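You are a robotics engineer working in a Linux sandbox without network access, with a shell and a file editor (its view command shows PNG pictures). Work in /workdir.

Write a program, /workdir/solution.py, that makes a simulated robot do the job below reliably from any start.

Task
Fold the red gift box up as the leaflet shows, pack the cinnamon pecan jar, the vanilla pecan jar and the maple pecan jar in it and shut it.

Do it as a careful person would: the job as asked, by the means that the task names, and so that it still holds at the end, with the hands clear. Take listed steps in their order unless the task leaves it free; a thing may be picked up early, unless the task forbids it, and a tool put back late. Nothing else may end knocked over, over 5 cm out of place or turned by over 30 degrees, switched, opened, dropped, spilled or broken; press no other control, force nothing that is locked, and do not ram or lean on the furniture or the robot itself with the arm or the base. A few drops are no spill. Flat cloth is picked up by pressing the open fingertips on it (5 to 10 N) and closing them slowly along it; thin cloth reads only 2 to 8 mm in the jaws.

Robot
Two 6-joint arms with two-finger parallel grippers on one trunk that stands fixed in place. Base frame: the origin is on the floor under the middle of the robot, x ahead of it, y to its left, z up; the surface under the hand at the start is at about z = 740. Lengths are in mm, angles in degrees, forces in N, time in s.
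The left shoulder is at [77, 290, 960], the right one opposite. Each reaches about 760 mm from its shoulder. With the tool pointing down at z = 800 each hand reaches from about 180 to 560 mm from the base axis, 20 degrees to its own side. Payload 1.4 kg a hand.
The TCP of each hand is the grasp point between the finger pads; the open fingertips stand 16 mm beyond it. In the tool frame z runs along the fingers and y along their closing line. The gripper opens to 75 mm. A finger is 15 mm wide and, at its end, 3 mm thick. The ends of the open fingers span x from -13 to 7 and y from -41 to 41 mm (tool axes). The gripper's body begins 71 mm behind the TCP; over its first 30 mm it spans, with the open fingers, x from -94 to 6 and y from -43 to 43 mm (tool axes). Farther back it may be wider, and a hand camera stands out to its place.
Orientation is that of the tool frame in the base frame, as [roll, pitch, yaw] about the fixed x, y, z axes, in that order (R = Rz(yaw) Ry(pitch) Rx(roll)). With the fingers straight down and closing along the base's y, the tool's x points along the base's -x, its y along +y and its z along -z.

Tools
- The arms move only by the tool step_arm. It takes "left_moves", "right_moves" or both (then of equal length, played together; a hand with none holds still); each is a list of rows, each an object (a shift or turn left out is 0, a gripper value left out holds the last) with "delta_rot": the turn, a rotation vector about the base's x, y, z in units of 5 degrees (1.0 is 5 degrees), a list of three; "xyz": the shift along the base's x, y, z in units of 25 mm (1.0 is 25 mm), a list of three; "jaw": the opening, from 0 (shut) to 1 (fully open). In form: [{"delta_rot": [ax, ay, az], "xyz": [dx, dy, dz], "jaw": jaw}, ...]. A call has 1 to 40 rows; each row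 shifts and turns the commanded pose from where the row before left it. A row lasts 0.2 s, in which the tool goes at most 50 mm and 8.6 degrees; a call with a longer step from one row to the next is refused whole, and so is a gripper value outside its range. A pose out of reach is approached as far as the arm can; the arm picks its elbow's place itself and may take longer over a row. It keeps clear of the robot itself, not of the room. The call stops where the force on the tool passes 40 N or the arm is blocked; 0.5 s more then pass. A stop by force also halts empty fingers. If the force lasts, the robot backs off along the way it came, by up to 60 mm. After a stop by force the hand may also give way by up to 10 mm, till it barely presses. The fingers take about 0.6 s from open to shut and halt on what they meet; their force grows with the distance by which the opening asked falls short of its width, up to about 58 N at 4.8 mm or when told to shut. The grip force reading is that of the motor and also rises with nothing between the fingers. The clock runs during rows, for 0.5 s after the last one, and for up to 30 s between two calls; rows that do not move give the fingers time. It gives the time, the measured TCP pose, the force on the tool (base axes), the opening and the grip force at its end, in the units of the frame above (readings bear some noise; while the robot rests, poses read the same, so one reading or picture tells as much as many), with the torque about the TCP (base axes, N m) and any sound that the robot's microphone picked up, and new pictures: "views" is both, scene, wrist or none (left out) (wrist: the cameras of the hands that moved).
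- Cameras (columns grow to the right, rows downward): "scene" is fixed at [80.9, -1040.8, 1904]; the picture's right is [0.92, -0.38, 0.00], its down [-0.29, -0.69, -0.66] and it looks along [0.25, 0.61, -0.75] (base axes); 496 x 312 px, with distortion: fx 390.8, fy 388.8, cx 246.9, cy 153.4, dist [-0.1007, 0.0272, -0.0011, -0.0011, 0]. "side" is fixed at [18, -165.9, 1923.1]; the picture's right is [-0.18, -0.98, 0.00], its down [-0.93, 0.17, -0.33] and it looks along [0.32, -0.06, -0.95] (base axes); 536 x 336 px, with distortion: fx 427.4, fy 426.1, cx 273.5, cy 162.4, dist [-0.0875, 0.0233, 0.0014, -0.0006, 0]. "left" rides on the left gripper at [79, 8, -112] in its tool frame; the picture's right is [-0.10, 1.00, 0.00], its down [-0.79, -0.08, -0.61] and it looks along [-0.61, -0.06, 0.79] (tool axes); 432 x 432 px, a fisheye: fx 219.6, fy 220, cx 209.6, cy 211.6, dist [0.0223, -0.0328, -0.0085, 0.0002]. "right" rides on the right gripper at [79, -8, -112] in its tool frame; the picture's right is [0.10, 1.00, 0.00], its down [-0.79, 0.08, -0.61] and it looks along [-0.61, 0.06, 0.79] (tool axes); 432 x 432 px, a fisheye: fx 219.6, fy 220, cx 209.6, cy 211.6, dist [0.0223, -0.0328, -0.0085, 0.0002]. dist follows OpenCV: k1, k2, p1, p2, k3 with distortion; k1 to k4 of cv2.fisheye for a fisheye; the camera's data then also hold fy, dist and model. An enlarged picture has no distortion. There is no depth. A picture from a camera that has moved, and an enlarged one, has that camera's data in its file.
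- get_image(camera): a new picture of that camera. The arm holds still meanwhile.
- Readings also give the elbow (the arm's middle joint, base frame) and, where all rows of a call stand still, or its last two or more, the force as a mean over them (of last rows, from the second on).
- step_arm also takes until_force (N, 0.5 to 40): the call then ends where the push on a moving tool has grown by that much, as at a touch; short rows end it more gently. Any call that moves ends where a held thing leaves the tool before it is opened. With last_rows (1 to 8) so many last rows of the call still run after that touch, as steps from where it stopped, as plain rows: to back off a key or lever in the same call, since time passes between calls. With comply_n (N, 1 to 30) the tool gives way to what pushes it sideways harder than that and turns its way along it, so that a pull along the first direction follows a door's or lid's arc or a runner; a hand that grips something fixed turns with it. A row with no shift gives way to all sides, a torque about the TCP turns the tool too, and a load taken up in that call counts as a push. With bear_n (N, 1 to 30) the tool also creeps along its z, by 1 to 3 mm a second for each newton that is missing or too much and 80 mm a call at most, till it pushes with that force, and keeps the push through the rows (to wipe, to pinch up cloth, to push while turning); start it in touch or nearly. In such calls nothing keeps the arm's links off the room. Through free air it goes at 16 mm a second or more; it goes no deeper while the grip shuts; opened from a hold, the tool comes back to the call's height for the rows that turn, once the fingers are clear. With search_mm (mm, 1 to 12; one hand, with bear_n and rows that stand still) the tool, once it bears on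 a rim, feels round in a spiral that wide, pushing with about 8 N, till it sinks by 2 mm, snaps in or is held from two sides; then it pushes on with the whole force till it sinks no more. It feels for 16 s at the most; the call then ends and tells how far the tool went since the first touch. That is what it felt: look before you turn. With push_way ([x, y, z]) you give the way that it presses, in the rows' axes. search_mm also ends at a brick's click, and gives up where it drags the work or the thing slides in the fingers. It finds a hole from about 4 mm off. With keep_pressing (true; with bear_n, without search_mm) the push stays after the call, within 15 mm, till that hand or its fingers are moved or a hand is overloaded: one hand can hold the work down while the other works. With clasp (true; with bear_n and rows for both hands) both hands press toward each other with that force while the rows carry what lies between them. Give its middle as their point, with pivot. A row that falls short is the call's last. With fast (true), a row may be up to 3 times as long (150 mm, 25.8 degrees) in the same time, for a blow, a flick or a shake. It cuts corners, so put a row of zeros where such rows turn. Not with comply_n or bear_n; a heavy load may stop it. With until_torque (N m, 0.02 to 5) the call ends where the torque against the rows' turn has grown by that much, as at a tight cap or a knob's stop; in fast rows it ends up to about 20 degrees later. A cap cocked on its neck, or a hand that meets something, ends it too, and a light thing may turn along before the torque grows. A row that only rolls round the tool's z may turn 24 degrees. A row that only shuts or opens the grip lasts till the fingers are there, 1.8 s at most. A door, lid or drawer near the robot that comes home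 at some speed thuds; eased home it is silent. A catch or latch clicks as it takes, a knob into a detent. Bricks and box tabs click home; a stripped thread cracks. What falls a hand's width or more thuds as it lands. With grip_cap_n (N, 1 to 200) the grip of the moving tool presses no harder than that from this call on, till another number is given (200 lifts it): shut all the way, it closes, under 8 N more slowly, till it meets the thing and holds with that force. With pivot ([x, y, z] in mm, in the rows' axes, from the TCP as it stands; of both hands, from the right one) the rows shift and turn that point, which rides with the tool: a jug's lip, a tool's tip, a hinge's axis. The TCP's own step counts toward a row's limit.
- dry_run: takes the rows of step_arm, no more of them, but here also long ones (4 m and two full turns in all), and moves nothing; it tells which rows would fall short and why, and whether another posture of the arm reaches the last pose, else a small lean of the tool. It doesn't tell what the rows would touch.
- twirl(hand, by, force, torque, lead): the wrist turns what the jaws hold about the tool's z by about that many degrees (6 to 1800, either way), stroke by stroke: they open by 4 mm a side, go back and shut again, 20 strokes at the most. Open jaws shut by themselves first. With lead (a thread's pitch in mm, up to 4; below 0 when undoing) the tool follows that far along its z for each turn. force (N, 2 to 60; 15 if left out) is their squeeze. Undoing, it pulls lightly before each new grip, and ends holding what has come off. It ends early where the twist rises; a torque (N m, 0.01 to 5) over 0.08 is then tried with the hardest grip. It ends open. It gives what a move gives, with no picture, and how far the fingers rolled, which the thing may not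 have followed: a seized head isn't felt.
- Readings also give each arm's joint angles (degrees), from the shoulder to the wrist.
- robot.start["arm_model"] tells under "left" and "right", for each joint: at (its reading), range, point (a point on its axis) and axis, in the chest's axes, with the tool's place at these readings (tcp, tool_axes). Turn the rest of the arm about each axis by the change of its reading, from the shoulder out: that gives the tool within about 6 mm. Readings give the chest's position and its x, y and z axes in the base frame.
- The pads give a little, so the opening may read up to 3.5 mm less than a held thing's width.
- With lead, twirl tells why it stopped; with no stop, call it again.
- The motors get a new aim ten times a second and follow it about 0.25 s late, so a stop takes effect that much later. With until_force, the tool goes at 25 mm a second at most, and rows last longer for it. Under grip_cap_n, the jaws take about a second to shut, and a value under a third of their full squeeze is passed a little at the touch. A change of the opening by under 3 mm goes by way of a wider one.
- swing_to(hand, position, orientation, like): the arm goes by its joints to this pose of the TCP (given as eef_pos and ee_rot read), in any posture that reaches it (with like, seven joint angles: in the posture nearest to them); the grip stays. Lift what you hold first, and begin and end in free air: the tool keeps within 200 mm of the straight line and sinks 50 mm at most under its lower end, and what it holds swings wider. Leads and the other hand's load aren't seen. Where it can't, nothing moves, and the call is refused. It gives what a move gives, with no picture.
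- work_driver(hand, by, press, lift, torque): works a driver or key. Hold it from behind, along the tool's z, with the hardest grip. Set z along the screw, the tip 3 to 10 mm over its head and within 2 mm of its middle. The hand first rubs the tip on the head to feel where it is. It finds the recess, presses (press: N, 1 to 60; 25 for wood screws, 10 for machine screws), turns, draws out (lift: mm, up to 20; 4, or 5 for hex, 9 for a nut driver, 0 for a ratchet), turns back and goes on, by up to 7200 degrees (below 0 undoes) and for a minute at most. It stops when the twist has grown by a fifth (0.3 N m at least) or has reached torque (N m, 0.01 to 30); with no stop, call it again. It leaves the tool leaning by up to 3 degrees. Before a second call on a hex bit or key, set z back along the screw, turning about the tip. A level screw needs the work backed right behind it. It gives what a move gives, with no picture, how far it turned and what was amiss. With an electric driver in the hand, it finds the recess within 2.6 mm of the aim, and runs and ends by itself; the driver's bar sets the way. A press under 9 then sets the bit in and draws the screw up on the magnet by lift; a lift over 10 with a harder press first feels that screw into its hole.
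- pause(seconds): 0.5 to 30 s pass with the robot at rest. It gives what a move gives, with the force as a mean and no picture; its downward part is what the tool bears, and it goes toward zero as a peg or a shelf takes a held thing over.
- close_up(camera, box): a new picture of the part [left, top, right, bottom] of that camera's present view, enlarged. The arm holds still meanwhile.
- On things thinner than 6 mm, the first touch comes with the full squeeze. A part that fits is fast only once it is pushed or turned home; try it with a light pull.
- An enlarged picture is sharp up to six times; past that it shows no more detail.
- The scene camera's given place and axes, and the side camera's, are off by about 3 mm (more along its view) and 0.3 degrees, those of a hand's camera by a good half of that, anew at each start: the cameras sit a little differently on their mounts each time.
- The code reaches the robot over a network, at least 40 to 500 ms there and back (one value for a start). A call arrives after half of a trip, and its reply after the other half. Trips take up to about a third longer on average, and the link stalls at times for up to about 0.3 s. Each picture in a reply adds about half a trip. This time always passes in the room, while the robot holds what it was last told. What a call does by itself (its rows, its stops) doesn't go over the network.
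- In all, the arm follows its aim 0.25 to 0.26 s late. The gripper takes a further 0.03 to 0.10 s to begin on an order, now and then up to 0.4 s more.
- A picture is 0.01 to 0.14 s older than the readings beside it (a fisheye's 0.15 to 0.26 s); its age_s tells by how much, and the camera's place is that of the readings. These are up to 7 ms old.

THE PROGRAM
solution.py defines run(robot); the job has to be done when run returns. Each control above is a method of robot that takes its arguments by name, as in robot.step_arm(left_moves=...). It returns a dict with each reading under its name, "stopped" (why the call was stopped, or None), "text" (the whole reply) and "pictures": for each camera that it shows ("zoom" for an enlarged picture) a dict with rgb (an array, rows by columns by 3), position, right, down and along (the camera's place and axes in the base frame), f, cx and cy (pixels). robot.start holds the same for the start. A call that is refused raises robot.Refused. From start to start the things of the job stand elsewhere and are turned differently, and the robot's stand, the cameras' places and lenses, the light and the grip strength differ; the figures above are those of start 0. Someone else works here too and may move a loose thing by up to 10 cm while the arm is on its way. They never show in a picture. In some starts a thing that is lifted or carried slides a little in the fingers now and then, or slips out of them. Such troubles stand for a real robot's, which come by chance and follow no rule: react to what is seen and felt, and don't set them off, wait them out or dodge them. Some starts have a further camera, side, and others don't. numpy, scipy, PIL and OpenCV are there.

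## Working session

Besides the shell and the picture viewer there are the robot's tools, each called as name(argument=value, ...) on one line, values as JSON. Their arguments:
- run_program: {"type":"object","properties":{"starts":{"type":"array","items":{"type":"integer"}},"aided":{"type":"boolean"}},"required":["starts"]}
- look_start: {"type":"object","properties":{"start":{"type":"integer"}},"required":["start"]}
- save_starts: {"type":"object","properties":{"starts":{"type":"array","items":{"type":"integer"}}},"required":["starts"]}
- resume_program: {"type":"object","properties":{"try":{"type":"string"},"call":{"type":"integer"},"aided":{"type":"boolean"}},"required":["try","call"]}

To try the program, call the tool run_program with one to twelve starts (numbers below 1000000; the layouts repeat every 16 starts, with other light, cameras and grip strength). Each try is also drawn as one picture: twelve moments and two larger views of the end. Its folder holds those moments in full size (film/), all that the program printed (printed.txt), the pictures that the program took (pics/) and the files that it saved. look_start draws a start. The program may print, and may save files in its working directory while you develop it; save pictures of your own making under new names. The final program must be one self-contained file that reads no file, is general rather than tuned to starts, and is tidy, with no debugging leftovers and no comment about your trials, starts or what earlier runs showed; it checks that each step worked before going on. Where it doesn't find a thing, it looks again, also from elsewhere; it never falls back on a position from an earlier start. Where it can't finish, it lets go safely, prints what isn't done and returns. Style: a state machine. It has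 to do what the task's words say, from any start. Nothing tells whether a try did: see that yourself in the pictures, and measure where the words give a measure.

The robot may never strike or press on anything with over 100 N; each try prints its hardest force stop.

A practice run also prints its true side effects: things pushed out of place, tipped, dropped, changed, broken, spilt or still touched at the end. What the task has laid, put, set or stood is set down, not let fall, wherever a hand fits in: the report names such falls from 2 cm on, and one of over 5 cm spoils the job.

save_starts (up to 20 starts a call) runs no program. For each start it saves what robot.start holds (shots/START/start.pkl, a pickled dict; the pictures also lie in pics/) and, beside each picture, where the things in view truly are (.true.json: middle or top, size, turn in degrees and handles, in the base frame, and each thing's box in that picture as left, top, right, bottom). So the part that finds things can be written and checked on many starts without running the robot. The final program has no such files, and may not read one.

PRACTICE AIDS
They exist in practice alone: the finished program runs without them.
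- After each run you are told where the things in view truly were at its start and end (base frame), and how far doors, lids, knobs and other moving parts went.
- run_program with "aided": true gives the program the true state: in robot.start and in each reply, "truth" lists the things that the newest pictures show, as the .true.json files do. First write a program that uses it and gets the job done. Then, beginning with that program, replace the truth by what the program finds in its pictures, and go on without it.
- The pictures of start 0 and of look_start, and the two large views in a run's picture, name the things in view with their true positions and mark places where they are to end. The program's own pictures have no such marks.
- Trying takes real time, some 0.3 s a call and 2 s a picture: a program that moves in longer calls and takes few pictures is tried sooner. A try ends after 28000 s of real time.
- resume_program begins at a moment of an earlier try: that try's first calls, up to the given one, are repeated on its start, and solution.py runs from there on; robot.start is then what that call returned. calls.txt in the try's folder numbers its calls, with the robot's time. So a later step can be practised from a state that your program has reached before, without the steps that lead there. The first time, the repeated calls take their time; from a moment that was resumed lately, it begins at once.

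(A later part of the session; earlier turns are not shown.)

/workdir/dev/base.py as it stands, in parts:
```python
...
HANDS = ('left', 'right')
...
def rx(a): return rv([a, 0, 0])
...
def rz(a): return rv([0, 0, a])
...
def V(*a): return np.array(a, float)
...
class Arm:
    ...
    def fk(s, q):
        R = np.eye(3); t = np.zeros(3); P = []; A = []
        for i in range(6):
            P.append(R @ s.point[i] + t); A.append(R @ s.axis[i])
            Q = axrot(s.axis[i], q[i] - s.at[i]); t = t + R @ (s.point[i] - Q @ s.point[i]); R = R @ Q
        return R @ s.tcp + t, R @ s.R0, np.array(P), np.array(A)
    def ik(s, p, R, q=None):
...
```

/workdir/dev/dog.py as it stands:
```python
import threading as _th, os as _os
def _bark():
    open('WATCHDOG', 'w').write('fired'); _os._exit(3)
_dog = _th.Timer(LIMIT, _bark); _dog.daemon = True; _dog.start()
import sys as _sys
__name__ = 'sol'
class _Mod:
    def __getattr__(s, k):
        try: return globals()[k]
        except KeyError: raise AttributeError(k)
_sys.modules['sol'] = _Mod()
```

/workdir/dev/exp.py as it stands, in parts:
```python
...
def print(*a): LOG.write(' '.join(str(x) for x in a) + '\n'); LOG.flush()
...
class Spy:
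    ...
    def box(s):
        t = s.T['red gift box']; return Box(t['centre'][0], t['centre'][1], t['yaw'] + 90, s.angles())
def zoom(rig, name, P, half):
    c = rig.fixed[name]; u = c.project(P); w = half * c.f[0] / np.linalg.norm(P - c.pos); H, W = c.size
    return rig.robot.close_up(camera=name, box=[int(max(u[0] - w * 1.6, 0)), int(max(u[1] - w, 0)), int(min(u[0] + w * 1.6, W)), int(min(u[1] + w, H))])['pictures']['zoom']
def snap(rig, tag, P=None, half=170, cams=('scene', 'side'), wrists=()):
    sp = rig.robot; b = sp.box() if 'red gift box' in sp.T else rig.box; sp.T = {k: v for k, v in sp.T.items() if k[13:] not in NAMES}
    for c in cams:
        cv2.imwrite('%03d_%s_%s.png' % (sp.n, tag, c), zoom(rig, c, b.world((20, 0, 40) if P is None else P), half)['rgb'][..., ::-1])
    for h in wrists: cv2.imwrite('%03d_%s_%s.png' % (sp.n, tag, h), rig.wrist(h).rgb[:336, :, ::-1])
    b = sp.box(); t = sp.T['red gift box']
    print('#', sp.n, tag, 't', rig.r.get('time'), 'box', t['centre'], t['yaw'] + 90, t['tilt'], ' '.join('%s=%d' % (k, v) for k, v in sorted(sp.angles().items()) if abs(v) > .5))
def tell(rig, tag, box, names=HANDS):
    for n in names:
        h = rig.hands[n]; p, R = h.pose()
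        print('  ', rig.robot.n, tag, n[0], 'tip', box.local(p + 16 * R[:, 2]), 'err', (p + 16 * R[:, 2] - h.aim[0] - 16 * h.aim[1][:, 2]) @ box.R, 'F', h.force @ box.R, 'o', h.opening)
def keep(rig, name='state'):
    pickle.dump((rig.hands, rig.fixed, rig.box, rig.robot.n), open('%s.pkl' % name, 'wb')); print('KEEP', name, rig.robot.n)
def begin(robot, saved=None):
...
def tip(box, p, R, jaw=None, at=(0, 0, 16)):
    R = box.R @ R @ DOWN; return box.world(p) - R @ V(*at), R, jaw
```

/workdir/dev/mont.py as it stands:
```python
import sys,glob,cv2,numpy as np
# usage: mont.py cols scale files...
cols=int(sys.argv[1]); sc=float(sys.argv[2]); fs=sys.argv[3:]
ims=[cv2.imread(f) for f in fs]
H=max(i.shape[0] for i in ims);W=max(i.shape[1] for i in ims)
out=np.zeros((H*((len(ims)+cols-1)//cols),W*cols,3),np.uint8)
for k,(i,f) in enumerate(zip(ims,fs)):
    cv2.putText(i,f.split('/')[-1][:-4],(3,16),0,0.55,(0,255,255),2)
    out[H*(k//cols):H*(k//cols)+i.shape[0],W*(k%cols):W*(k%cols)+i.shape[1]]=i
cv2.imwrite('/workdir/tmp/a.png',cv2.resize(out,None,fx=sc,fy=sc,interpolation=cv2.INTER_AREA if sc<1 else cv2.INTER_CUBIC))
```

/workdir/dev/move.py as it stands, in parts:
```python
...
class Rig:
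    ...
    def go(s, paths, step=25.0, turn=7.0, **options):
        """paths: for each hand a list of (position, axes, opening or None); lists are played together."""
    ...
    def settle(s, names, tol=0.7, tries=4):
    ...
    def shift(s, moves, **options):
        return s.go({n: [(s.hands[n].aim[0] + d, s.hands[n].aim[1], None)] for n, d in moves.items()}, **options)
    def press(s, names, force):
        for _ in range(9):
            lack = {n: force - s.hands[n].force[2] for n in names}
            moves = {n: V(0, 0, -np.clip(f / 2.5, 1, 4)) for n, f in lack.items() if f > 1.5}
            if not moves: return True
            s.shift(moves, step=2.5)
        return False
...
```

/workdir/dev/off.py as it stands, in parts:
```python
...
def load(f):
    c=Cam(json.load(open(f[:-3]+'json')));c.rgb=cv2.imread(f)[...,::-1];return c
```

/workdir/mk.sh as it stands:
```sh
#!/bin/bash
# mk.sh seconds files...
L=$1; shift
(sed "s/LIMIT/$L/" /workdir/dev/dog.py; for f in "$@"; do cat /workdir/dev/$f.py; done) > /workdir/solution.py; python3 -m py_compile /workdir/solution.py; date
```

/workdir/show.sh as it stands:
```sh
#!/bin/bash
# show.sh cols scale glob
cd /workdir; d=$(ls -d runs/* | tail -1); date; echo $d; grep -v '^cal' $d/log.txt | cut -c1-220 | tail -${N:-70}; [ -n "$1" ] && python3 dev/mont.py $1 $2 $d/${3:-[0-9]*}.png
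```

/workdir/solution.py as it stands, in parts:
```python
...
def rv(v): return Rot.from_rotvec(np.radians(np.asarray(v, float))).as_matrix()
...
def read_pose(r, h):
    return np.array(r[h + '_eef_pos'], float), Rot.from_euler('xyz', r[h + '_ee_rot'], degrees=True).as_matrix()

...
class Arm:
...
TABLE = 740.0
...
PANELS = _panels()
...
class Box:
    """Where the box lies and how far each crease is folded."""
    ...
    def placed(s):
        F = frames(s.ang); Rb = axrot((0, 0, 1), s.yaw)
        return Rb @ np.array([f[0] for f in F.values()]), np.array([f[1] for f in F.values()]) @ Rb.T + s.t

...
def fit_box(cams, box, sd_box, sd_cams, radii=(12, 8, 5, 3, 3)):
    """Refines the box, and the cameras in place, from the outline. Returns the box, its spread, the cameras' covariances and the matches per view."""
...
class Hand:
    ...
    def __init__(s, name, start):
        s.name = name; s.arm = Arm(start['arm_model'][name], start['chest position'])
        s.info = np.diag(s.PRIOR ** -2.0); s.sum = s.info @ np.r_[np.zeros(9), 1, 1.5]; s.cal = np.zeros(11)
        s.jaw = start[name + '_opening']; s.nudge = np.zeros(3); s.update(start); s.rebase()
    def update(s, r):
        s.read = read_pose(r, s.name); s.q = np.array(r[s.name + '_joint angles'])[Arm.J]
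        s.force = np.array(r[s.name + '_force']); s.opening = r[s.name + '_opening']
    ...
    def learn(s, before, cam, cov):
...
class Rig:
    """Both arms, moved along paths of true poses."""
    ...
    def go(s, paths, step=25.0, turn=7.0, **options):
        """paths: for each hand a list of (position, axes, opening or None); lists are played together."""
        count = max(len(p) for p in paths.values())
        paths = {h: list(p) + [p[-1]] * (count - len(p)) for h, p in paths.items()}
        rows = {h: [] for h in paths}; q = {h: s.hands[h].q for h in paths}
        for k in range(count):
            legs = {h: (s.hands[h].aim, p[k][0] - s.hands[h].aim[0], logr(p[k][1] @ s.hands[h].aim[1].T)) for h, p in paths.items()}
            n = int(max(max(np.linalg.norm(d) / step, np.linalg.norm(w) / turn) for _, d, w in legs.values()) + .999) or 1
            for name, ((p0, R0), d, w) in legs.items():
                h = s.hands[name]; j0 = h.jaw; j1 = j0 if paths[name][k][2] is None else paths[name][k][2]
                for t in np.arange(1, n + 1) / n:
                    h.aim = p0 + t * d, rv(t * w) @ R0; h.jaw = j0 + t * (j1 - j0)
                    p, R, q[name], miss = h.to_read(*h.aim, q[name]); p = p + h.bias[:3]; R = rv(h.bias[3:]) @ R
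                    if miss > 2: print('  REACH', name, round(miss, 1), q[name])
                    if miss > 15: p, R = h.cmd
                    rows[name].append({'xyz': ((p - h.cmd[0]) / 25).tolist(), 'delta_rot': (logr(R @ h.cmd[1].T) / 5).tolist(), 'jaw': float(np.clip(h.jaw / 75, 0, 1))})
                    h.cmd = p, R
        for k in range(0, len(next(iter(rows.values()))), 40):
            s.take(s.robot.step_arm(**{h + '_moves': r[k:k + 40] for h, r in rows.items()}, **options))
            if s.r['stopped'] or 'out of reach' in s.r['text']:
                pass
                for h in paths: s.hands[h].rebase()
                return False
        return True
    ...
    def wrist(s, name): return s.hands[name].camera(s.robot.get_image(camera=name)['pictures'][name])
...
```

resume_program(try="018_start9", call=73, aided=true)

```text
start 9: the program ran to its end; ended at 170 s after 45 calls; force stops 0; side effects: gift box is still touched; gift box front is still touched; picture: runs/019_start9/film.png
truly, at the start (base frame, mm): red gift box middle [388.0, 30.0, 741.0], turned -82.0 degrees; cinnamon pecan jar middle [518.0, 240.0, 761.0], turned -59.0 degrees; red gift box inside top [392.0, 31.0, 743.0], turned -82.0 degrees; vanilla pecan jar middle [604.0, 217.0, 761.0], turned 11.0 degrees; maple pecan jar middle [361.0, -273.0, 761.0], turned -90.0 degrees; red gift box right front ear middle [319.0, -106.0, 741.0], turned to -0.0 degrees (shut 90.0, open 0.0); red gift box right outer wall middle [407.0, -104.0, 741.0], turned to -0.0 degrees (shut 90.0, open 0.0); red gift box front wall middle [300.0, 18.0, 741.0], turned to 0.0 degrees (shut 90.0, open 0.0); red gift box right wall top middle [412.0, -140.0, 741.0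], turned to 0.0 degrees (shut 90.0, open 0.0); red gift box right inner wall middle [417.0, -175.0, 741.0], turned to 0.0 degrees (shut 90.0, open 0.0); red gift box right back ear middle [492.0, -81.0, 741.0], turned to 0.0 degrees (shut 90.0, open 0.0); large flame ring middle [355.0, 380.0, 749.0], turned -81.0 degrees; red gift box back wall middle [476.0, 43.0, 741.0], turned to -0.0 degrees (shut 90.0, open 0.0); red gift box left front ear middle [284.0, 142.0, 741.0], turned to -0.0 degrees (shut 90.0, open 0.0); red gift box left outer wall middle [369.0, 165.0, 741.0], turned to -0.0 degrees (shut 90.0, open 0.0); red gift box right lid wing middle [579.0, -60.0, 741.0], turned to 0.0 degrees (shut 90.0, open 0.0)
truly, at the end (base frame, mm): red gift box middle [422.0, 18.0, 741.0], turned -80.0 degrees; cinnamon pecan jar middle [518.0, 240.0, 761.0], turned -59.0 degrees; red gift box inside top [426.0, 18.0, 743.0], turned -80.0 degrees; vanilla pecan jar middle [605.0, 221.0, 761.0], turned 9.0 degrees; maple pecan jar middle [361.0, -273.0, 761.0], turned -90.0 degrees; red gift box right front ear middle [361.0, -120.0, 758.0], turned to 0.0 degrees (shut 90.0, open 0.0); red gift box left outer wall middle [398.0, 151.0, 742.0], turned to 0.0 degrees (shut 90.0, open 0.0); red gift box front wall middle [339.0, 3.0, 758.0], turned to 30.9 degrees (shut 90.0, open 0.0); red gift box left back ear middle [486.0, 156.0, 742.0], turned to 0.1 degrees (shut 90.0, open 0.0); red gift box back wall middle [509.0, 33.0, 741.0], turned to 0.0 degrees (shut 90.0, open 0.0); red gift box left wall top middle [392.0, 187.0, 742.0], turned to -0.0 degrees (shut 90.0, open 0.0); red gift box right outer wall middle [445.0, -116.0, 742.0], turned to 0.1 degrees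 (shut 90.0, open 0.0); red gift box left front ear middle [318.0, 126.0, 757.0], turned to -0.0 degrees (shut 90.0, open 0.0); red gift box right wall top middle [451.0, -152.0, 742.0], turned to -0.1 degrees (shut 90.0, open 0.0); red gift box left inner wall middle [386.0, 222.0, 742.0], turned to -0.0 degrees (shut 90.0, open 0.0); red gift box right inner wall middle [458.0, -186.0, 742.0], turned to -0.0 degrees (shut 90.0, open 0.0)
truly, parts that move: red gift box right front ear turns from 90 (shut) to 0 (open) degrees: -0 at the start, -0 to -0 on the way, 0 at the end; red gift box right outer wall turns from 90 (shut) to 0 (open) degrees: -0 at the start, -0 to 0.3 on the way, 0.1 at the end; red gift box front wall turns from 90 (shut) to 0 (open) degrees: 0 at the start, 0 to 68.1 on the way, 30.9 at the end; red gift box right wall top turns from 90 (shut) to 0 (open) degrees: 0 at the start, -0.1 to 0 on the way, -0.1 at the end; red gift box right inner wall turns from 90 (shut) to 0 (open) degrees: 0 at the start, -0.1 to 0 on the way, -0 at the end; red gift box right back ear turns from 90 (shut) to 0 (open) degrees: 0 at the start, 0 to 0.1 on the way, 0.1 at the end; red gift box back wall turns from 90 (shut) to 0 (open) degrees: -0 at the start, -0.1 to -0 on the way, 0 at the end; red gift box left front ear turns from 90 (shut) to 0 (open) degrees: -0 at the start, -0 to -0 on the way, -0 at the end
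```

```bash
cd /workdir; ./show.sh 4 0.7
```

```text
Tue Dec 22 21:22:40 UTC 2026
runs/019_start9
# 75 s t 98.5 box [398.0, 27.0, 742.0] 5.0 0 front=16
   > 76 left hand out of reach, approached as far as the arm can: row 10 (row 10: the arm would meet the other arm; short by 21.0 mm and 0.0 degrees)
   87 a30 l tip [-38.2 113.1  47.6] err [0.4 0.1 0.4] F [ 0.5 -0.   1.4] o 50.0
   87 a30 r tip [-71.5 -80.5  17.8] err [-3.2 -5.5 -2.7] F [-0.4  0.1 -2.2] o 74.8
# 88 a30 t 116.9 box [407.0, 18.0, 742.0] 7.0 0 front=17
   89 a60 l tip [-38.3 113.2  47.5] err [0.3 0.2 0.3] F [-0.  -0.3 -0.1] o 50.0
   89 a60 r tip [-46.6 -79.3  43.7] err [-2.1 -4.3 -0.6] F [-3.3 -2.2  0.8] o 74.9
# 90 a60 t 119.4 box [410.0, 18.0, 742.0] 7.0 0 front=17
   91 rel60 l tip [-38.1 113.5  47.4] err [0.6 0.5 0.2] F [-1.2  0.4  0.5] o 50.0
   91 rel60 r tip [-116.   -81.6   43.6] err [-1.5 -6.6 -0.7] F [ 2.1  1.6 -2. ] o 74.9
# 92 rel60 t 123.1 box [410.0, 18.0, 742.0] 7.0 0 front=17
   94 a90 l tip [-44.8 125.2  47.4] err [0.7 0.5 0.2] F [-0.7  0.4  0.6] o 50.0
   94 a90 r tip [-17.1 -80.5  55.1] err [-1.1 -5.5  0.1] F [-4.2 -2.4  0. ] o 74.9
# 95 a90 t 127.9 box [418.0, 18.0, 742.0] 8.0 0 front=18
   96 rel90 l tip [-44.8 125.2  47.3] err [0.7 0.5 0.1] F [-1.4  0.3 -0.1] o 50.0
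   96 rel90 r tip [-88.4 -80.7  54.4] err [-2.4 -5.7 -0.6] F [ 2.8  2.5 -1.9] o 74.9
# 97 rel90 t 131.7 box [418.0, 18.0, 742.0] 8.0 0 front=18
   > 107 right hand out of reach, approached as far as the arm can: row 8 (row 8: the arm would meet the other arm; short by 4.0 mm and 0.0 degrees)
   107 a110 l tip [19.8 71.1 -1.1] err [-0.2  1.1 15.4] F [ 1.8  0.1 24.2] o 49.8
   107 a110 r tip [-44.  -86.2  53.5] err [-0. -0. -0.] F [-7.4 -3.1 -1.5] o 75.0
# 108 a110 t 146.0 box [421.0, 18.0, 741.0] 10.0 0 front=61
   109 rel110 l tip [19.7 71.1 -1.1] err [-0.3  1.1 15.3] F [ 1.5 -0.3 24.9] o 49.8
   109 rel110 r tip [-95.1 -80.4  51.3] err [18.9  5.9 -2.2] F [ 2.9  2.5 -0.8] o 74.8
# 110 rel110 t 149.7 box [421.0, 18.0, 741.0] 10.0 0 front=28
   > 112 right hand out of reach, approached as far as the arm can: row 6 (row 6: the arm would meet the other arm; short by 12.0 mm and 0.0 degrees)
   112 a135 l tip [19.3 70.9 -1. ] err [-0.1  1.1 15.4] F [ 1.7  0.4 24.6] o 49.8
   112 a135 r tip [-41.8 -74.3  47.9] err [-0.  0.  0.] F [-8.1 -0.7  3.3] o 74.8
# 113 a135 t 153.5 box [421.0, 18.0, 741.0] 10.0 0 front=68
   114 rel135 l tip [19.2 70.9 -0.9] err [-0.2  1.1 15.5] F [ 1.4 -0.2 25.3] o 49.8
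   114 rel135 r tip [-87.7 -69.9  45.9] err [24.1  4.4 -2. ] F [ 2.7  1.3 -0.3] o 74.6
# 115 rel135 t 157.2 box [421.0, 18.0, 741.0] 10.0 0 front=33
   117 later l tip [19.3 70.9 -1. ] err [-0.1  1.1 15.4] F [ 2.2  0.  25. ] o 49.8
   117 later r tip [-72.9 -72.4  22.1] err [12.4  2.6 -1.7] F [-6.1 -1.6  2.6] o 75.0
# 118 later t 159.0 box [422.0, 18.0, 741.0] 10.0 0 front=31
KEEP front2 118
```

View /workdir/tmp/a.png

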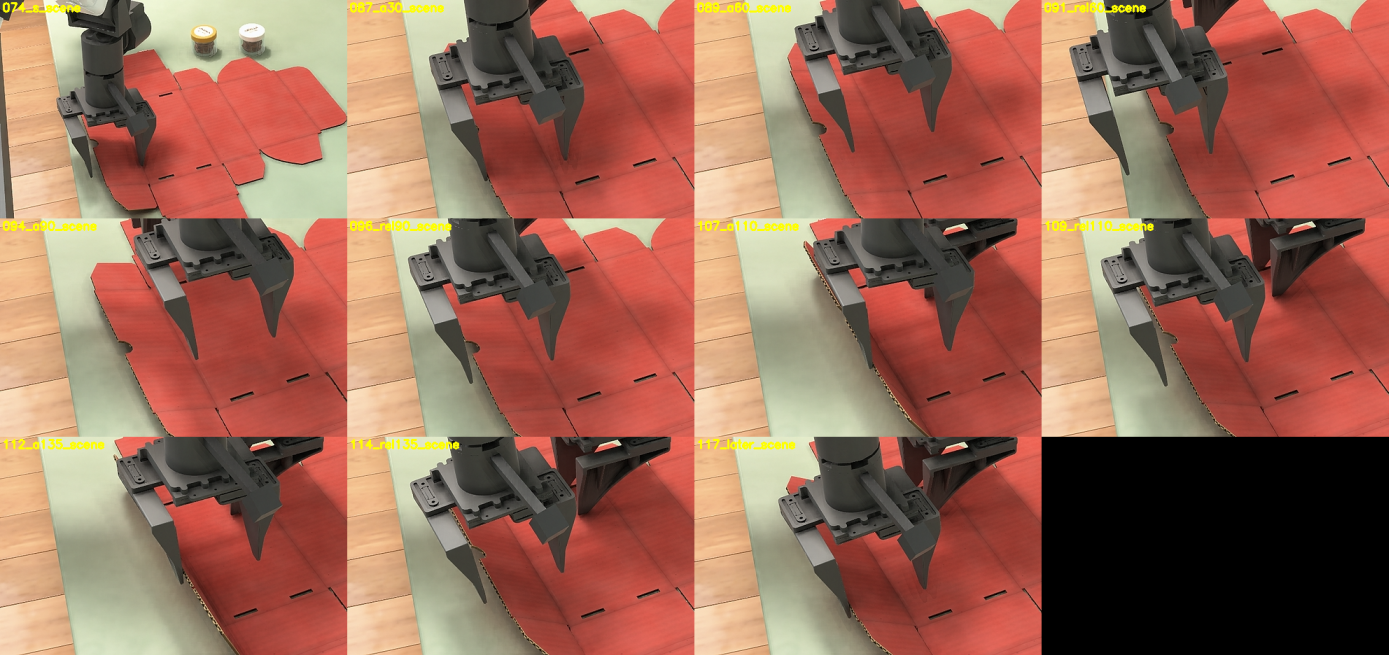

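```bash
cd /workdir
python3 - <<'E'
s=open('/workdir/dev/exp.py').read()
s+='''
def stiff(rig, names=HANDS):
    for n in names:
        h = rig.hands[n]; q = h.arm.ik(*h.read, h.q)[0]; qc = h.arm.ik(*h.cmd, q)[0]; p, R, P, A = h.arm.fk(q)
        tau = np.cross(A, (p - P) / 1000) @ h.force + A @ np.array(rig.r[n + '_moment'])
        print('  stiff', n[0], 'dq', np.round(q - qc, 2).tolist(), 'tau', np.round(tau, 2).tolist())
'''
open('/workdir/dev/exp.py','w').write(s)
E
cat > dev/e8.py <<'E'
def run(robot):
    rig = begin(robot, '019_start9/front2'); box = rig.box; L, Rt = rig.hands['left'], rig.hands['right']
    snap(rig, 's', cams=('scene',)); box = rig.robot.box(); a0 = 30
    def see(tag): tell(rig, tag, box); snap(rig, tag, (-40, 0, 30), 120, ('scene',))
    def arc(a, off=0):
        c, s = np.cos(np.radians(a)), np.sin(np.radians(a))
        p = (-56.5 - 65 * c - 2, -20, max(65 * s - 16, 5)) if a < 90 else (-56.5 - 50 * c - 2 * s, -20, 50 * s + 1.5 - 5 * c)
        return tip(box, V(*p) + off * V(s, 0, c), rx(30) @ rz(90), 75 if a < 95 else 75, (0, 37.5, 16))
    RL = rx(-30) @ rz(-90); stiff(rig)
    rig.go({'left': [tip(box, (20, 70, 30), rz(0), 50), tip(box, (30, 90, 30), rx(-30), 0), tip(box, (30, 90, 30), RL, 0)], 'right': [tip(box, (-80, -90, 60), rz(90), 75), tip(box, (-80, -90, 60), rx(30) @ rz(90), 75)]})
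    rig.go({'left': [tip(box, (35, 30, 14), RL, 0)], 'right': [arc(a0, -6)]}); stiff(rig)
    rig.settle(HANDS); rig.shift({'left': V(0, 0, -9)}); rig.press(['left'], 25); stiff(rig)
    for top in (90, 120, 150, 178):
        if top == 120:
            def arc(a, off=0):
                c, s = np.cos(np.radians(a)), np.sin(np.radians(a))
                p = (-56.5 - 65 * c - 6, -20, max(65 * s - 16, 5)) if a < 90 else (-56.5 - 50 * c - 5 * s, -20, 50 * s + 1.5 - 5 * c)
                return tip(box, V(*p) + off * V(s, 0, c), rx(30) @ rz(90), 0)
            rig.shift({'right': V(0, 0, 40)}); p, R, j = arc(a0, -15); rig.go({'right': [(p + (0, 0, 50), R, 0), (p, R, 0)]})
        rig.go({'right': [arc(a, 5) for a in np.linspace(a0, top, 6)]}, step=15); see('a%d' % top); stiff(rig)
        rig.go({'right': [arc(a, 0) for a in np.linspace(top, top * .4, 5)]}, step=10); see('rel%d' % top)
        a0 = top * .4; box = rig.robot.box()
    rig.robot.pause(seconds=20); see('later')
    keep(rig, 'front2')
E
./mk.sh 600 base model see move exp e8
```

```text
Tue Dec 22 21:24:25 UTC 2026
```

resume_program(try="019_start9", call=118, aided=true)

```text
start 9: the program ran to its end; ended at 243 s after 34 calls; force stops 1, the hardest at 44 N; side effects: gift box is still touched; picture: runs/020_start9/film.png
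truly, at the start (base frame, mm): red gift box middle [388.0, 30.0, 741.0], turned -82.0 degrees; cinnamon pecan jar middle [518.0, 240.0, 761.0], turned -59.0 degrees; red gift box inside top [392.0, 31.0, 743.0], turned -82.0 degrees; vanilla pecan jar middle [604.0, 217.0, 761.0], turned 11.0 degrees; maple pecan jar middle [361.0, -273.0, 761.0], turned -90.0 degrees; red gift box right front ear middle [319.0, -106.0, 741.0], turned to -0.0 degrees (shut 90.0, open 0.0); red gift box right outer wall middle [407.0, -104.0, 741.0], turned to -0.0 degrees (shut 90.0, open 0.0); red gift box front wall middle [300.0, 18.0, 741.0], turned to 0.0 degrees (shut 90.0, open 0.0); red gift box right wall top middle [412.0, -140.0, 741.0], turned to 0.0 degrees (shut 90.0, open 0.0); red gift box right inner wall middle [417.0, -175.0, 741.0], turned to 0.0 degrees (shut 90.0, open 0.0); red gift box right back ear middle [492.0, -81.0, 741.0], turned to 0.0 degrees (shut 90.0, open 0.0); large flame ring middle [355.0, 380.0, 749.0], turned -81.0 degrees; red gift box back wall middle [476.0, 43.0, 741.0], turned to -0.0 degrees (shut 90.0, open 0.0); red gift box left front ear middle [284.0, 142.0, 741.0], turned to -0.0 degrees (shut 90.0, open 0.0); red gift box left outer wall middle [369.0, 165.0, 741.0], turned to -0.0 degrees (shut 90.0, open 0.0); red gift box right lid wing middle [579.0, -60.0, 741.0], turned to 0.0 degrees (shut 90.0, open 0.0)
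truly, at the end (base frame, mm): red gift box middle [437.0, 19.0, 741.0], turned -81.0 degrees; cinnamon pecan jar middle [518.0, 240.0, 761.0], turned -59.0 degrees; red gift box inside top [441.0, 20.0, 743.0], turned -81.0 degrees; vanilla pecan jar middle [605.0, 224.0, 761.0], turned 9.0 degrees; maple pecan jar middle [361.0, -273.0, 761.0], turned -90.0 degrees; red gift box front wall middle [352.0, 5.0, 753.0], turned to 20.5 degrees (shut 90.0, open 0.0); red gift box back wall middle [525.0, 34.0, 742.0], turned to 0.0 degrees (shut 90.0, open 0.0); red gift box right front ear middle [373.0, -118.0, 752.0], turned to 0.0 degrees (shut 90.0, open 0.0); red gift box left back ear middle [503.0, 157.0, 742.0], turned to 0.4 degrees (shut 90.0, open 0.0); red gift box left outer wall middle [415.0, 153.0, 742.0], turned to 0.4 degrees (shut 90.0, open 0.0); red gift box lid middle [611.0, 48.0, 742.0], turned to -0.0 degrees (shut 90.0, open 0.0); red gift box left wall top middle [409.0, 189.0, 742.0], turned to -0.0 degrees (shut 90.0, open 0.0); red gift box right outer wall middle [459.0, -115.0, 742.0], turned to 0.0 degrees (shut 90.0, open 0.0); red gift box left front ear middle [332.0, 129.0, 752.0], turned to -0.0 degrees (shut 90.0, open 0.0); red gift box left lid wing middle [593.0, 162.0, 742.0], turned to 0.2 degrees (shut 90.0, open 0.0); red gift box right back ear middle [544.0, -90.0, 742.0], turned to 0.2 degrees (shut 90.0, open 0.0)
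truly, parts that move: red gift box right front ear turns from 90 (shut) to 0 (open) degrees: -0 at the start, -0 to -0 on the way, 0 at the end; red gift box right outer wall turns from 90 (shut) to 0 (open) degrees: -0 at the start, -0 to 0.3 on the way, 0 at the end; red gift box front wall turns from 90 (shut) to 0 (open) degrees: 0 at the start, 0 to 68.1 on the way, 20.5 at the end; red gift box right wall top turns from 90 (shut) to 0 (open) degrees: 0 at the start, -0.1 to 0 on the way, -0.1 at the end; red gift box right inner wall turns from 90 (shut) to 0 (open) degrees: 0 at the start, -0.1 to 0 on the way, -0 at the end; red gift box right back ear turns from 90 (shut) to 0 (open) degrees: 0 at the start, 0 to 0.3 on the way, 0.2 at the end; red gift box back wall turns from 90 (shut) to 0 (open) degrees: -0 at the start, -1.1 to 0.1 on the way, 0 at the end; red gift box left front ear turns from 90 (shut) to 0 (open) degrees: -0 at the start, -0 to -0 on the way, -0 at the end
```

```bash
cd /workdir; ./show.sh 4 0.7
```

```text
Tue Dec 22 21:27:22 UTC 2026
runs/020_start9
# 120 s t 171.6 box [422.0, 18.0, 741.0] 10.0 0 front=30
  stiff l dq [-0.32, -1.43, -0.89, 2.9, -0.36, 0.89] tau [-0.78, -10.18, -4.93, 0.88, -0.06, 0.15]
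  stiff r dq [-0.26, 0.57, -0.46, -2.3, 1.13, -1.05] tau [0.65, -0.26, 0.79, 0.81, -0.33, 0.24]
  stiff l dq [-0.54, -0.08, 0.31, -0.17, -0.18, -0.55] tau [-0.07, -0.02, 0.96, 0.8, -0.02, 0.1]
  stiff r dq [-0.2, 0.2, 0.12, -4.91, 2.47, 0.3] tau [-0.22, -0.65, 0.84, 0.81, -0.06, 0.08]
  stiff l dq [-0.68, -1.51, -0.15, 1.78, -0.9, 0.2] tau [-1.5, -8.48, -2.16, 1.21, -0.29, 0.2]
  stiff r dq [-0.36, 0.48, -0.62, -5.91, 2.1, 0.54] tau [-0.42, -0.52, -0.96, -0.52, 0.13, -0.07]
   133 a90 l tip [40.9 26.   4. ] err [ 5.9 -4.  12.4] F [ 6.2  8.6 21.1] o 0.1
   133 a90 r tip [-65.4 -34.2  45.9] err [-49.4 -14.2  -5.6] F [-19.   -4.7   2.1] o 73.6
# 134 a90 t 191.7 box [420.0, 20.0, 741.0] 6.0 0 front=13
  stiff l dq [-1.15, -1.2, -0.23, -0.52, -1.28, 3.86] tau [-5.0, -8.02, -4.02, 0.23, -0.19, 0.78]
  stiff r dq [0.35, 0.22, 0.59, 3.69, 0.07, -1.46] tau [3.04, 0.97, 5.27, 3.36, -0.61, -0.2]
   135 rel90 l tip [42.7 25.8  3.9] err [ 7.7 -4.2 12.2] F [ 0.2  6.7 21.9] o 0.1
   135 rel90 r tip [-78.1 -22.4  19.7] err [-4.5 -2.4 -2.5] F [ 2.7  0.6 -0.5] o 74.8
# 136 rel90 t 194.9 box [421.0, 20.0, 741.0] 6.0 0 front=11
   139 a120 l tip [46.7 24.   4. ] err [13.1 -6.2 12.3] F [-1.1  3.3 16.6] o 0.1
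   139 a120 r tip [-39.6 -23.4  43.5] err [-8.1 -3.4 -1.4] F [-3.1 -1.6  0.1] o 0.0
# 140 a120 t 201.5 box [431.0, 16.0, 741.0] 10.0 0 front=21
  stiff l dq [-0.73, -1.13, -0.17, -1.9, -0.26, 0.26] tau [-1.02, -6.88, -3.23, -0.31, -0.23, 0.08]
  stiff r dq [-0.15, 0.22, -0.17, -4.91, 1.87, 1.04] tau [0.22, 0.57, 1.33, 0.88, -0.09, 0.18]
   141 rel120 l tip [46.8 23.9  3.9] err [13.2 -6.4 12.2] F [-0.9  4.5 17.3] o 0.1
   141 rel120 r tip [-111.5  -22.7   29.2] err [-5.5 -2.7 -3.1] F [ 2.3  1.4 -1.6] o 0.0
# 142 rel120 t 205.1 box [431.0, 16.0, 741.0] 10.0 0 front=20
   143 a150 l tip [39.3 26.1  3.8] err [12.8 -7.4 12.2] F [ 2.3  5.3 15. ] o 0.1
   143 a150 r tip [-29.8 -19.4  30.2] err [-16.6   0.6   3.7] F [-12.1  -5.1  11.7] o 0.0
# 144 a150 t 208.9 box [431.0, 16.0, 741.0] 10.0 0 front=20
  stiff l dq [-0.85, -1.05, -0.17, -2.11, -0.54, 0.81] tau [-2.61, -6.02, -2.93, -0.12, -0.17, 0.29]
  stiff r dq [-0.06, -0.7, 0.34, -3.56, -0.55, -0.36] tau [0.84, -4.16, 0.48, 1.29, -0.93, -0.15]
   145 rel150 l tip [39.3 26.   4. ] err [12.8 -7.5 12.4] F [ 0.4  5.  17.7] o 0.1
   145 rel150 r tip [-101.9  -21.7   36.8] err [-6.9 -1.7 -3.5] F [ 2.4  0.1 -1.7] o 0.0
# 146 rel150 t 212.5 box [431.0, 16.0, 741.0] 10.0 0 front=20
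   > 147 stopped in row 11 (right hand): the force on the tool passed its limit at 44 N (the readings are from after the stop) (hand on the other arm)
   147 a178 l tip [41.9 25.5  6.6] err [15.4 -8.  14.9] F [1.9 3.4 4.6] o 0.1
   147 a178 r tip [-36.6 -11.2  28.9] err [ 0. -0.  0.] F [-4.2 -3.1  5.1] o 0.5
# 148 a178 t 216.1 box [432.0, 16.0, 741.0] 10.0 0 front=20
  stiff l dq [-1.51, -1.17, -0.22, -2.78, -1.62, 3.05] tau [-1.87, -1.85, -0.91, -0.04, 0.1, 0.14]
  stiff r dq [0.0, 0.0, 0.0, 0.0, 0.0, 0.0] tau [-0.15, -1.92, -0.02, 0.42, -0.33, -0.18]
   149 rel178 l tip [45.7 25.5  6.5] err [19.2 -8.  14.9] F [0.1 0.8 3.1] o 0.1
   149 rel178 r tip [-78.5 -22.2  41.6] err [ 5.  -2.2 -4. ] F [ 4.4  1.5 -0.2] o 0.1
# 150 rel178 t 220.7 box [437.0, 19.0, 741.0] 9.0 0 front=20
   151 later l tip [38.9 24.3  6.5] err [19.4 -7.7 14.9] F [0.1 0.8 3.1] o 0.1
   151 later r tip [-84.5 -25.6  41.6] err [ 5.  -2.1 -4. ] F [ 4.4  1.5 -0.2] o 0.1
# 152 later t 220.7 box [437.0, 19.0, 741.0] 9.0 0 front=20
KEEP front2 152
```

View /workdir/tmp/a.png

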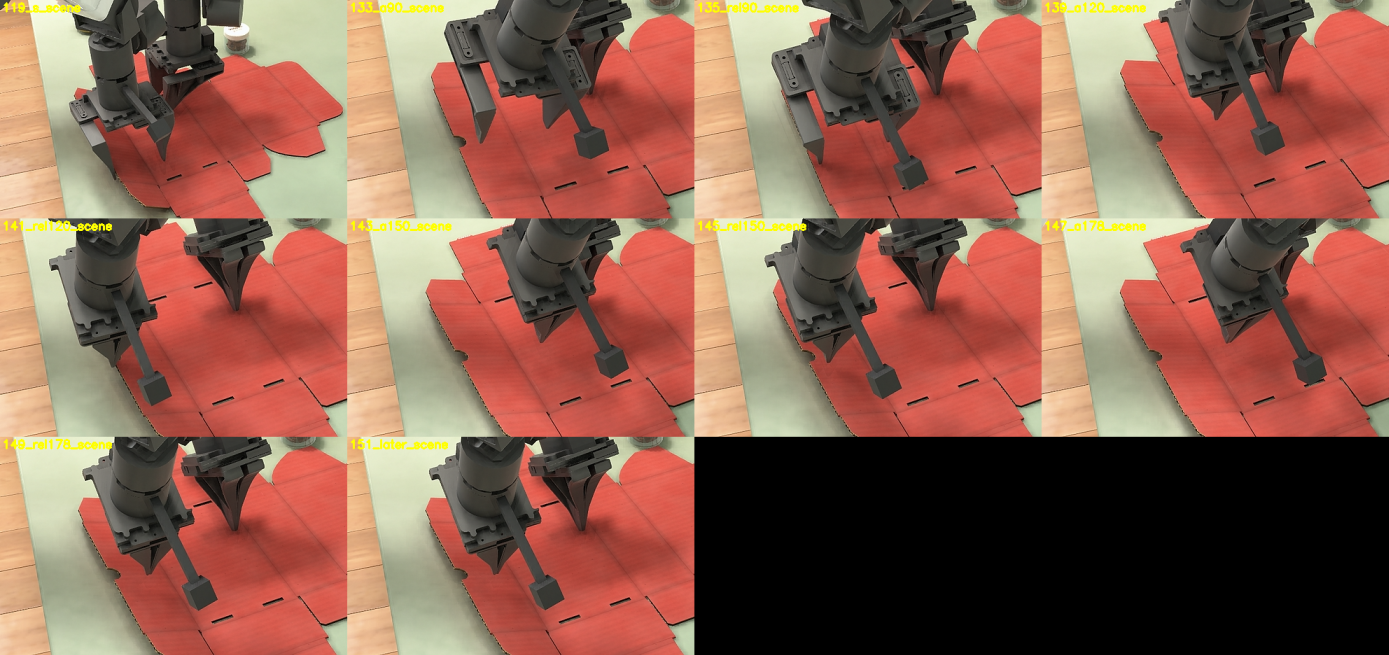

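```bash
cd /workdir; cat > dev/fake.py <<'E'
# offline kinematic check: python3 dev/fake.py [x y yaw]  (runs solution.py with a fake robot)
import sys, pickle, os
os.chdir('/workdir/tmp'); FAKE = True
exec(open('/workdir/solution.py').read())
from scipy.spatial import cKDTree
import builtins
def print(*a): builtins.print(*a)
def _box(lo, hi, g=9):
    ax = [np.linspace(a, b, max(2, int((b - a) / g) + 1)) for a, b in zip(lo, hi)]; P = np.stack(np.meshgrid(*ax), -1).reshape(-1, 3)
    return P[((P == lo) | (P == hi)).any(1)]
OUT = np.array([(6.5,16),(-7,16),(-38.5,-21),(-54.5,-37),(-70.5,-46),(-91.5,-52),(-91.5,-62),(6.5,-62)], float)
_f = np.concatenate([np.linspace(a, b, int(np.linalg.norm(b - a) / 3) + 2) for a, b in zip(OUT, np.roll(OUT, -1, 0))] + [np.array([(x, z) for x in range(-90, 6, 7) for z in range(-60, 16, 7) if cv2.pointPolygonTest(OUT.astype('f4'), (x, z), False) > 0])])
def cloud(name, w):
    t = np.interp(-_f[:, 1], (-16, 12, 54), (3, 8.5, 25)); sg = 1 if name == 'left' else -1
    parts = {'finger': np.concatenate([np.c_[_f[:, 0], s * (w / 2 + k * t), _f[:, 1]] for s in (1, -1) for k in (0, 1)]),
      'body': np.r_[_box(V(-94, -48, -85), V(6, 48, -62)), _box(V(-92, -w / 2 - 25, -72), V(6, w / 2 + 25, -60))],
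      'motor': np.array([(-44 + r * np.cos(a), r * np.sin(a), z) for z in range(-270, -80, 10) for r in [32 if z > -170 else 45] for a in np.arange(0, 6.28, .3)]),
      'camera': np.r_[np.linspace((-14, 0, -105), (80, 8 * sg, -118), 14), _box(V(72, 8 * sg - 14, -140), V(104, 8 * sg + 14, -106))]}
    return np.concatenate(list(parts.values())), np.concatenate([[k] * len(v) for k, v in parts.items()])
class Fake:
    Refused = RuntimeError
    def __init__(s):
        s.start = pickle.load(open('/workdir/shots/9/start.pkl', 'rb')); s.r = {k: v for k, v in s.start.items() if k not in ('pictures', 'truth')}; s.r['text'] = ''
        s.arm = {h: Arm(s.start['arm_model'][h], s.start['chest position']) for h in HANDS}; s.p = {h: read_pose(s.r, h) for h in HANDS}
        s.q = {h: s.arm[h].at.copy() for h in HANDS}; s.w = dict.fromkeys(HANDS, 75.); s.t = 0; s.box = None; s.worst = {}
    def note(s, k, d, what):
        if d < s.worst.get(k, (1e9,))[0]: s.worst[k] = (round(float(d)), what)
    def clouds(s):
        C = {}
        for h in HANDS:
            P, lab = cloud(h, s.w[h]); C[h] = (P @ s.p[h][1].T + s.p[h][0], lab, P)
        return C
    def check(s):
        C = s.clouds(); L = {}
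        for h in HANDS:
            P, lab, T = C[h]; m = T[:, 2] < -5; k = np.argmin(P[m, 2]); s.note('table', P[m, 2][k] - TABLE, h[0] + lab[m][k])
            d = np.hypot(np.maximum(P[:, 0] - 155, 0), np.maximum(np.abs(P[:, 2] - 812) - 23, 0)); s.note('beam', d.min(), h[0] + lab[d.argmin()])
            J = s.arm[h].fk(s.q[h])[2]; L[h] = np.r_[np.linspace(J[2], J[3], 12), np.linspace(J[3], J[4], 4)]
            m = np.minimum(s.q[h] - s.arm[h].range[:, 0], s.arm[h].range[:, 1] - s.q[h]); s.note('joint', m.min(), h[0] + str(m.argmin()))
        d, i = cKDTree(C['left'][0]).query(C['right'][0]); k = d.argmin(); s.note('hands', d[k], C['left'][1][i[k]] + '/' + C['right'][1][k])
        s.note('hands', cKDTree(L['left']).query(L['right'])[0].min() - 90, 'arms')
        for a, b in (HANDS, HANDS[::-1]): s.note('hands', cKDTree(C[a][0]).query(L[b])[0].min() - 45, 'hand/arm')
    def card(s, box, skip=()):
        pl = box.placed(); out = []
        for h, (P, lab, T) in s.clouds().items():
            for i, n in enumerate(PANELS):
                if n in skip: continue
                q = (P - pl[1][i]) @ pl[0][i]; poly = np.array(PANELS[n][3], 'f4'); near = np.flatnonzero((np.abs(q[:, 2]) < 9) & (q[:, :2] > poly.min(0) - 9).all(1) & (q[:, :2] < poly.max(0) + 9).all(1))
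                if not len(near): continue
                d = np.array([np.hypot(max(abs(q[k, 2]) - 1.5, 0), max(-cv2.pointPolygonTest(poly, (float(q[k, 0]), float(q[k, 1])), True), 0)) for k in near])
                if d.min() < 5: k = near[d < max(d.min() + .1, 2)]; out.append('%s:%s-%s %d z%d..%d' % (h[0], lab[near[d.argmin()]], n, d.min(), T[k, 2].min(), T[k, 2].max()))
        return out
    def step_arm(s, left_moves=None, right_moves=None, **kw):
        M = {h: m for h, m in zip(HANDS, (left_moves, right_moves)) if m}
        for k in range(len(left_moves or right_moves)):
            for h, m in M.items():
                r = m[k]; s.p[h] = s.p[h][0] + 25 * np.array(r['xyz']), rv(5 * np.array(r['delta_rot'])) @ s.p[h][1]; s.w[h] = 75 * r['jaw']
                s.q[h], miss = s.arm[h].ik(*s.p[h], s.q[h])
                if np.linalg.norm(r['xyz']) > 2 or np.linalg.norm(r['delta_rot']) > 1.72: print('ROW TOO LONG')
            s.check(); s.t += .2
        for h, (P, _, _) in s.clouds().items():
            s.r[h + '_eef_pos'] = s.p[h][0]; s.r[h + '_ee_rot'] = Rot.from_matrix(s.p[h][1]).as_euler('xyz', degrees=True); s.r[h + '_opening'] = s.w[h]
            s.r[h + '_joint angles'] = np.insert(s.q[h], 2, 0); s.r[h + '_force'] = [0, 0, max(0, 744 - P[:, 2].min()) * 12]
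        s.t += .8; s.r['time'] = s.t; return dict(s.r)
    def pause(s, seconds): return dict(s.r)
    def report(s, tag, box):
        lim = {'table': 6, 'beam': 25, 'joint': 8, 'hands': 25}
        print('%-14s t=%d' % (tag, s.t), ' '.join('%s=%d(%s)' % (k, *v) for k, v in s.worst.items() if v[0] < lim[k]), '|', ', '.join(s.card(box))); s.worst = {}
fake = Fake(); POSE = [float(a) for a in sys.argv[1:4]] or [388, 30, 8]
def begin(robot, saved=None):
    rig = Rig(robot); rig.box = Box(*POSE); robot.box = lambda: rig.box; robot.angles = lambda: rig.box.ang; robot.n = 0; return rig
def snap(rig, tag, *a, **k): fake.report(tag, rig.box)
def tell(*a, **k): pass
keep = stiff = relook = tell
run(fake)
E
cat >> dev/exp.py <<'E'
def relook(rig, box, names=HANDS):
    for n in names:
        c = rig.wrist(n); c0 = copy.copy(c); _, _, cov, hits = fit_box([c], box, np.zeros(19), [(5, 2)])
        if hits[0] > 50: print('   relook', n, hits, rig.hands[n].learn(c0, c, cov[0]))
E
cat > dev/e8.py <<'E'
def run(robot):
    rig = begin(robot, '018_start9/front'); box = rig.box; L, Rt = rig.hands['left'], rig.hands['right']
    snap(rig, 's', cams=('scene',)); box = rig.robot.box(); a0 = 15
    def see(tag): tell(rig, tag, box); snap(rig, tag, (-40, 0, 30), 120, ('scene',))
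    RR = rx(15) @ rz(150)
    def arc(a, off=0):
        c, s = np.cos(np.radians(a)), np.sin(np.radians(a))
        p = (-56.5 - 65 * c - 2 + off, -50, max(65 * s - 14, 5)) if a < 90 else (-56.5 - 51 * c - 2 * s + off * s, -50, 51 * s + 1.5 - (3 - off) * c)
        return tip(box, p, RR, 0, (6.5, 0, 16))
    rig.shift({'right': V(0, 0, 50)}, grip_cap_n=200); p, R, j = arc(a0, -8)
    rig.go({'left': [tip(box, (35, 200, 60), rx(-10), 0), tip(box, (35, 45, 12), rx(-10), 0)], 'right': [(p + (0, 0, 50), R, 0), (p, R, 0)]})
    rig.settle(HANDS); rig.shift({'left': V(0, 0, -9)}); rig.press(['left'], 27); stiff(rig)
    for top in (90, 120, 150, 178):
        rig.go({'right': [arc(a, 8) for a in np.linspace(a0, top, 7)]}, step=15); box.ang['front'] = top; see('a%d' % top)
        rig.go({'right': [arc(a, 0) for a in np.linspace(top, top * .3, 5)]}, step=10); see('rel%d' % top)
        a0 = top * .3; box = rig.robot.box()
    rig.robot.pause(seconds=20); see('later')
    keep(rig, 'front2')
E
./mk.sh 600 base model see move exp e8; python3 dev/fake.py 398 27 5
```

```text
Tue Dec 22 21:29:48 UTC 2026
s              t=0  | 
a90            t=12 beam=9(rbody) joint=2(r3) | l:finger-base 0 z10..16, r:finger-front 0 z-1..16
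rel90          t=15 beam=22(rbody) | l:finger-base 0 z10..16
a120           t=18 joint=6(r5) | l:finger-base 0 z10..16, r:finger-front 0 z-1..16
rel120         t=21 joint=7(r5) | l:finger-base 0 z10..16
a150           t=24 joint=5(r5) | l:finger-base 0 z10..16, r:finger-front 0 z7..16
rel150         t=28 joint=5(r5) | l:finger-base 0 z10..16
a178           t=31 joint=4(r5) | l:finger-base 0 z10..16, r:finger-base 0 z10..16, r:finger-front 0 z7..16
rel178         t=35 joint=4(r5) | l:finger-base 0 z10..16
later          t=35  | l:finger-base 0 z10..16
```

```bash
cd /workdir; sed -i 's/rz(150)/rz(145)/' dev/e8.py; ./mk.sh 600 base model see move exp e8
```

```text
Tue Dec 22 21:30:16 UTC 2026
```

resume_program(try="018_start9", call=73, aided=true)

```text
start 9: the program ran to its end; ended at 166 s after 31 calls; force stops 0; side effects: gift box is still touched; picture: runs/021_start9/film.png
truly, at the start (base frame, mm): red gift box middle [388.0, 30.0, 741.0], turned -82.0 degrees; cinnamon pecan jar middle [518.0, 240.0, 761.0], turned -59.0 degrees; red gift box inside top [392.0, 31.0, 743.0], turned -82.0 degrees; vanilla pecan jar middle [604.0, 217.0, 761.0], turned 11.0 degrees; maple pecan jar middle [361.0, -273.0, 761.0], turned -90.0 degrees; red gift box right front ear middle [319.0, -106.0, 741.0], turned to -0.0 degrees (shut 90.0, open 0.0); red gift box right outer wall middle [407.0, -104.0, 741.0], turned to -0.0 degrees (shut 90.0, open 0.0); red gift box front wall middle [300.0, 18.0, 741.0], turned to 0.0 degrees (shut 90.0, open 0.0); red gift box right wall top middle [412.0, -140.0, 741.0], turned to 0.0 degrees (shut 90.0, open 0.0); red gift box right inner wall middle [417.0, -175.0, 741.0], turned to 0.0 degrees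 (shut 90.0, open 0.0); red gift box right back ear middle [492.0, -81.0, 741.0], turned to 0.0 degrees (shut 90.0, open 0.0); large flame ring middle [355.0, 380.0, 749.0], turned -81.0 degrees; red gift box back wall middle [476.0, 43.0, 741.0], turned to -0.0 degrees (shut 90.0, open 0.0); red gift box left front ear middle [284.0, 142.0, 741.0], turned to -0.0 degrees (shut 90.0, open 0.0); red gift box left outer wall middle [369.0, 165.0, 741.0], turned to -0.0 degrees (shut 90.0, open 0.0); red gift box right lid wing middle [579.0, -60.0, 741.0], turned to 0.0 degrees (shut 90.0, open 0.0)
truly, at the end (base frame, mm): red gift box middle [409.0, 22.0, 741.0], turned -79.0 degrees; cinnamon pecan jar middle [518.0, 240.0, 761.0], turned -59.0 degrees; red gift box inside top [413.0, 22.0, 743.0], turned -79.0 degrees; vanilla pecan jar middle [604.0, 217.0, 761.0], turned 11.0 degrees; maple pecan jar middle [361.0, -273.0, 761.0], turned -90.0 degrees; red gift box front wall middle [345.0, 9.0, 773.0], turned to 74.4 degrees (shut 90.0, open 0.0); red gift box back wall middle [496.0, 39.0, 741.0], turned to 0.0 degrees (shut 90.0, open 0.0); red gift box left back ear middle [471.0, 161.0, 742.0], turned to 0.1 degrees (shut 90.0, open 0.0); red gift box left outer wall middle [383.0, 155.0, 742.0], turned to 0.0 degrees (shut 90.0, open 0.0); red gift box right front ear middle [369.0, -114.0, 771.0], turned to -0.7 degrees (shut 90.0, open 0.0); red gift box left front ear middle [321.0, 132.0, 771.0], turned to -0.7 degrees (shut 90.0, open 0.0); red gift box left wall top middle [376.0, 190.0, 742.0], turned to -0.0 degrees (shut 90.0, open 0.0); red gift box lid middle [582.0, 55.0, 742.0], turned to -0.0 degrees (shut 90.0, open 0.0); red gift box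 left lid wing middle [560.0, 169.0, 742.0], turned to 0.0 degrees (shut 90.0, open 0.0); red gift box right outer wall middle [435.0, -112.0, 742.0], turned to 0.5 degrees (shut 90.0, open 0.0); red gift box left inner wall middle [369.0, 225.0, 742.0], turned to -0.0 degrees (shut 90.0, open 0.0)
truly, parts that move: red gift box right front ear turns from 90 (shut) to 0 (open) degrees: -0 at the start, -4.3 to -0 on the way, -0.7 at the end; red gift box right outer wall turns from 90 (shut) to 0 (open) degrees: -0 at the start, -0 to 0.5 on the way, 0.5 at the end; red gift box front wall turns from 90 (shut) to 0 (open) degrees: 0 at the start, 0 to 136.9 on the way, 74.4 at the end; red gift box right wall top turns from 90 (shut) to 0 (open) degrees: 0 at the start, -0.1 to 0 on the way, -0.1 at the end; red gift box right inner wall turns from 90 (shut) to 0 (open) degrees: 0 at the start, -0.1 to 0 on the way, -0.1 at the end; red gift box right back ear turns from 90 (shut) to 0 (open) degrees: 0 at the start, 0 to 0.2 on the way, 0.2 at the end; red gift box back wall turns from 90 (shut) to 0 (open) degrees: -0 at the start, -0.1 to 0.1 on the way, 0 at the end; red gift box left front ear turns from 90 (shut) to 0 (open) degrees: -0 at the start, -4.3 to -0 on the way, -0.7 at the end
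```

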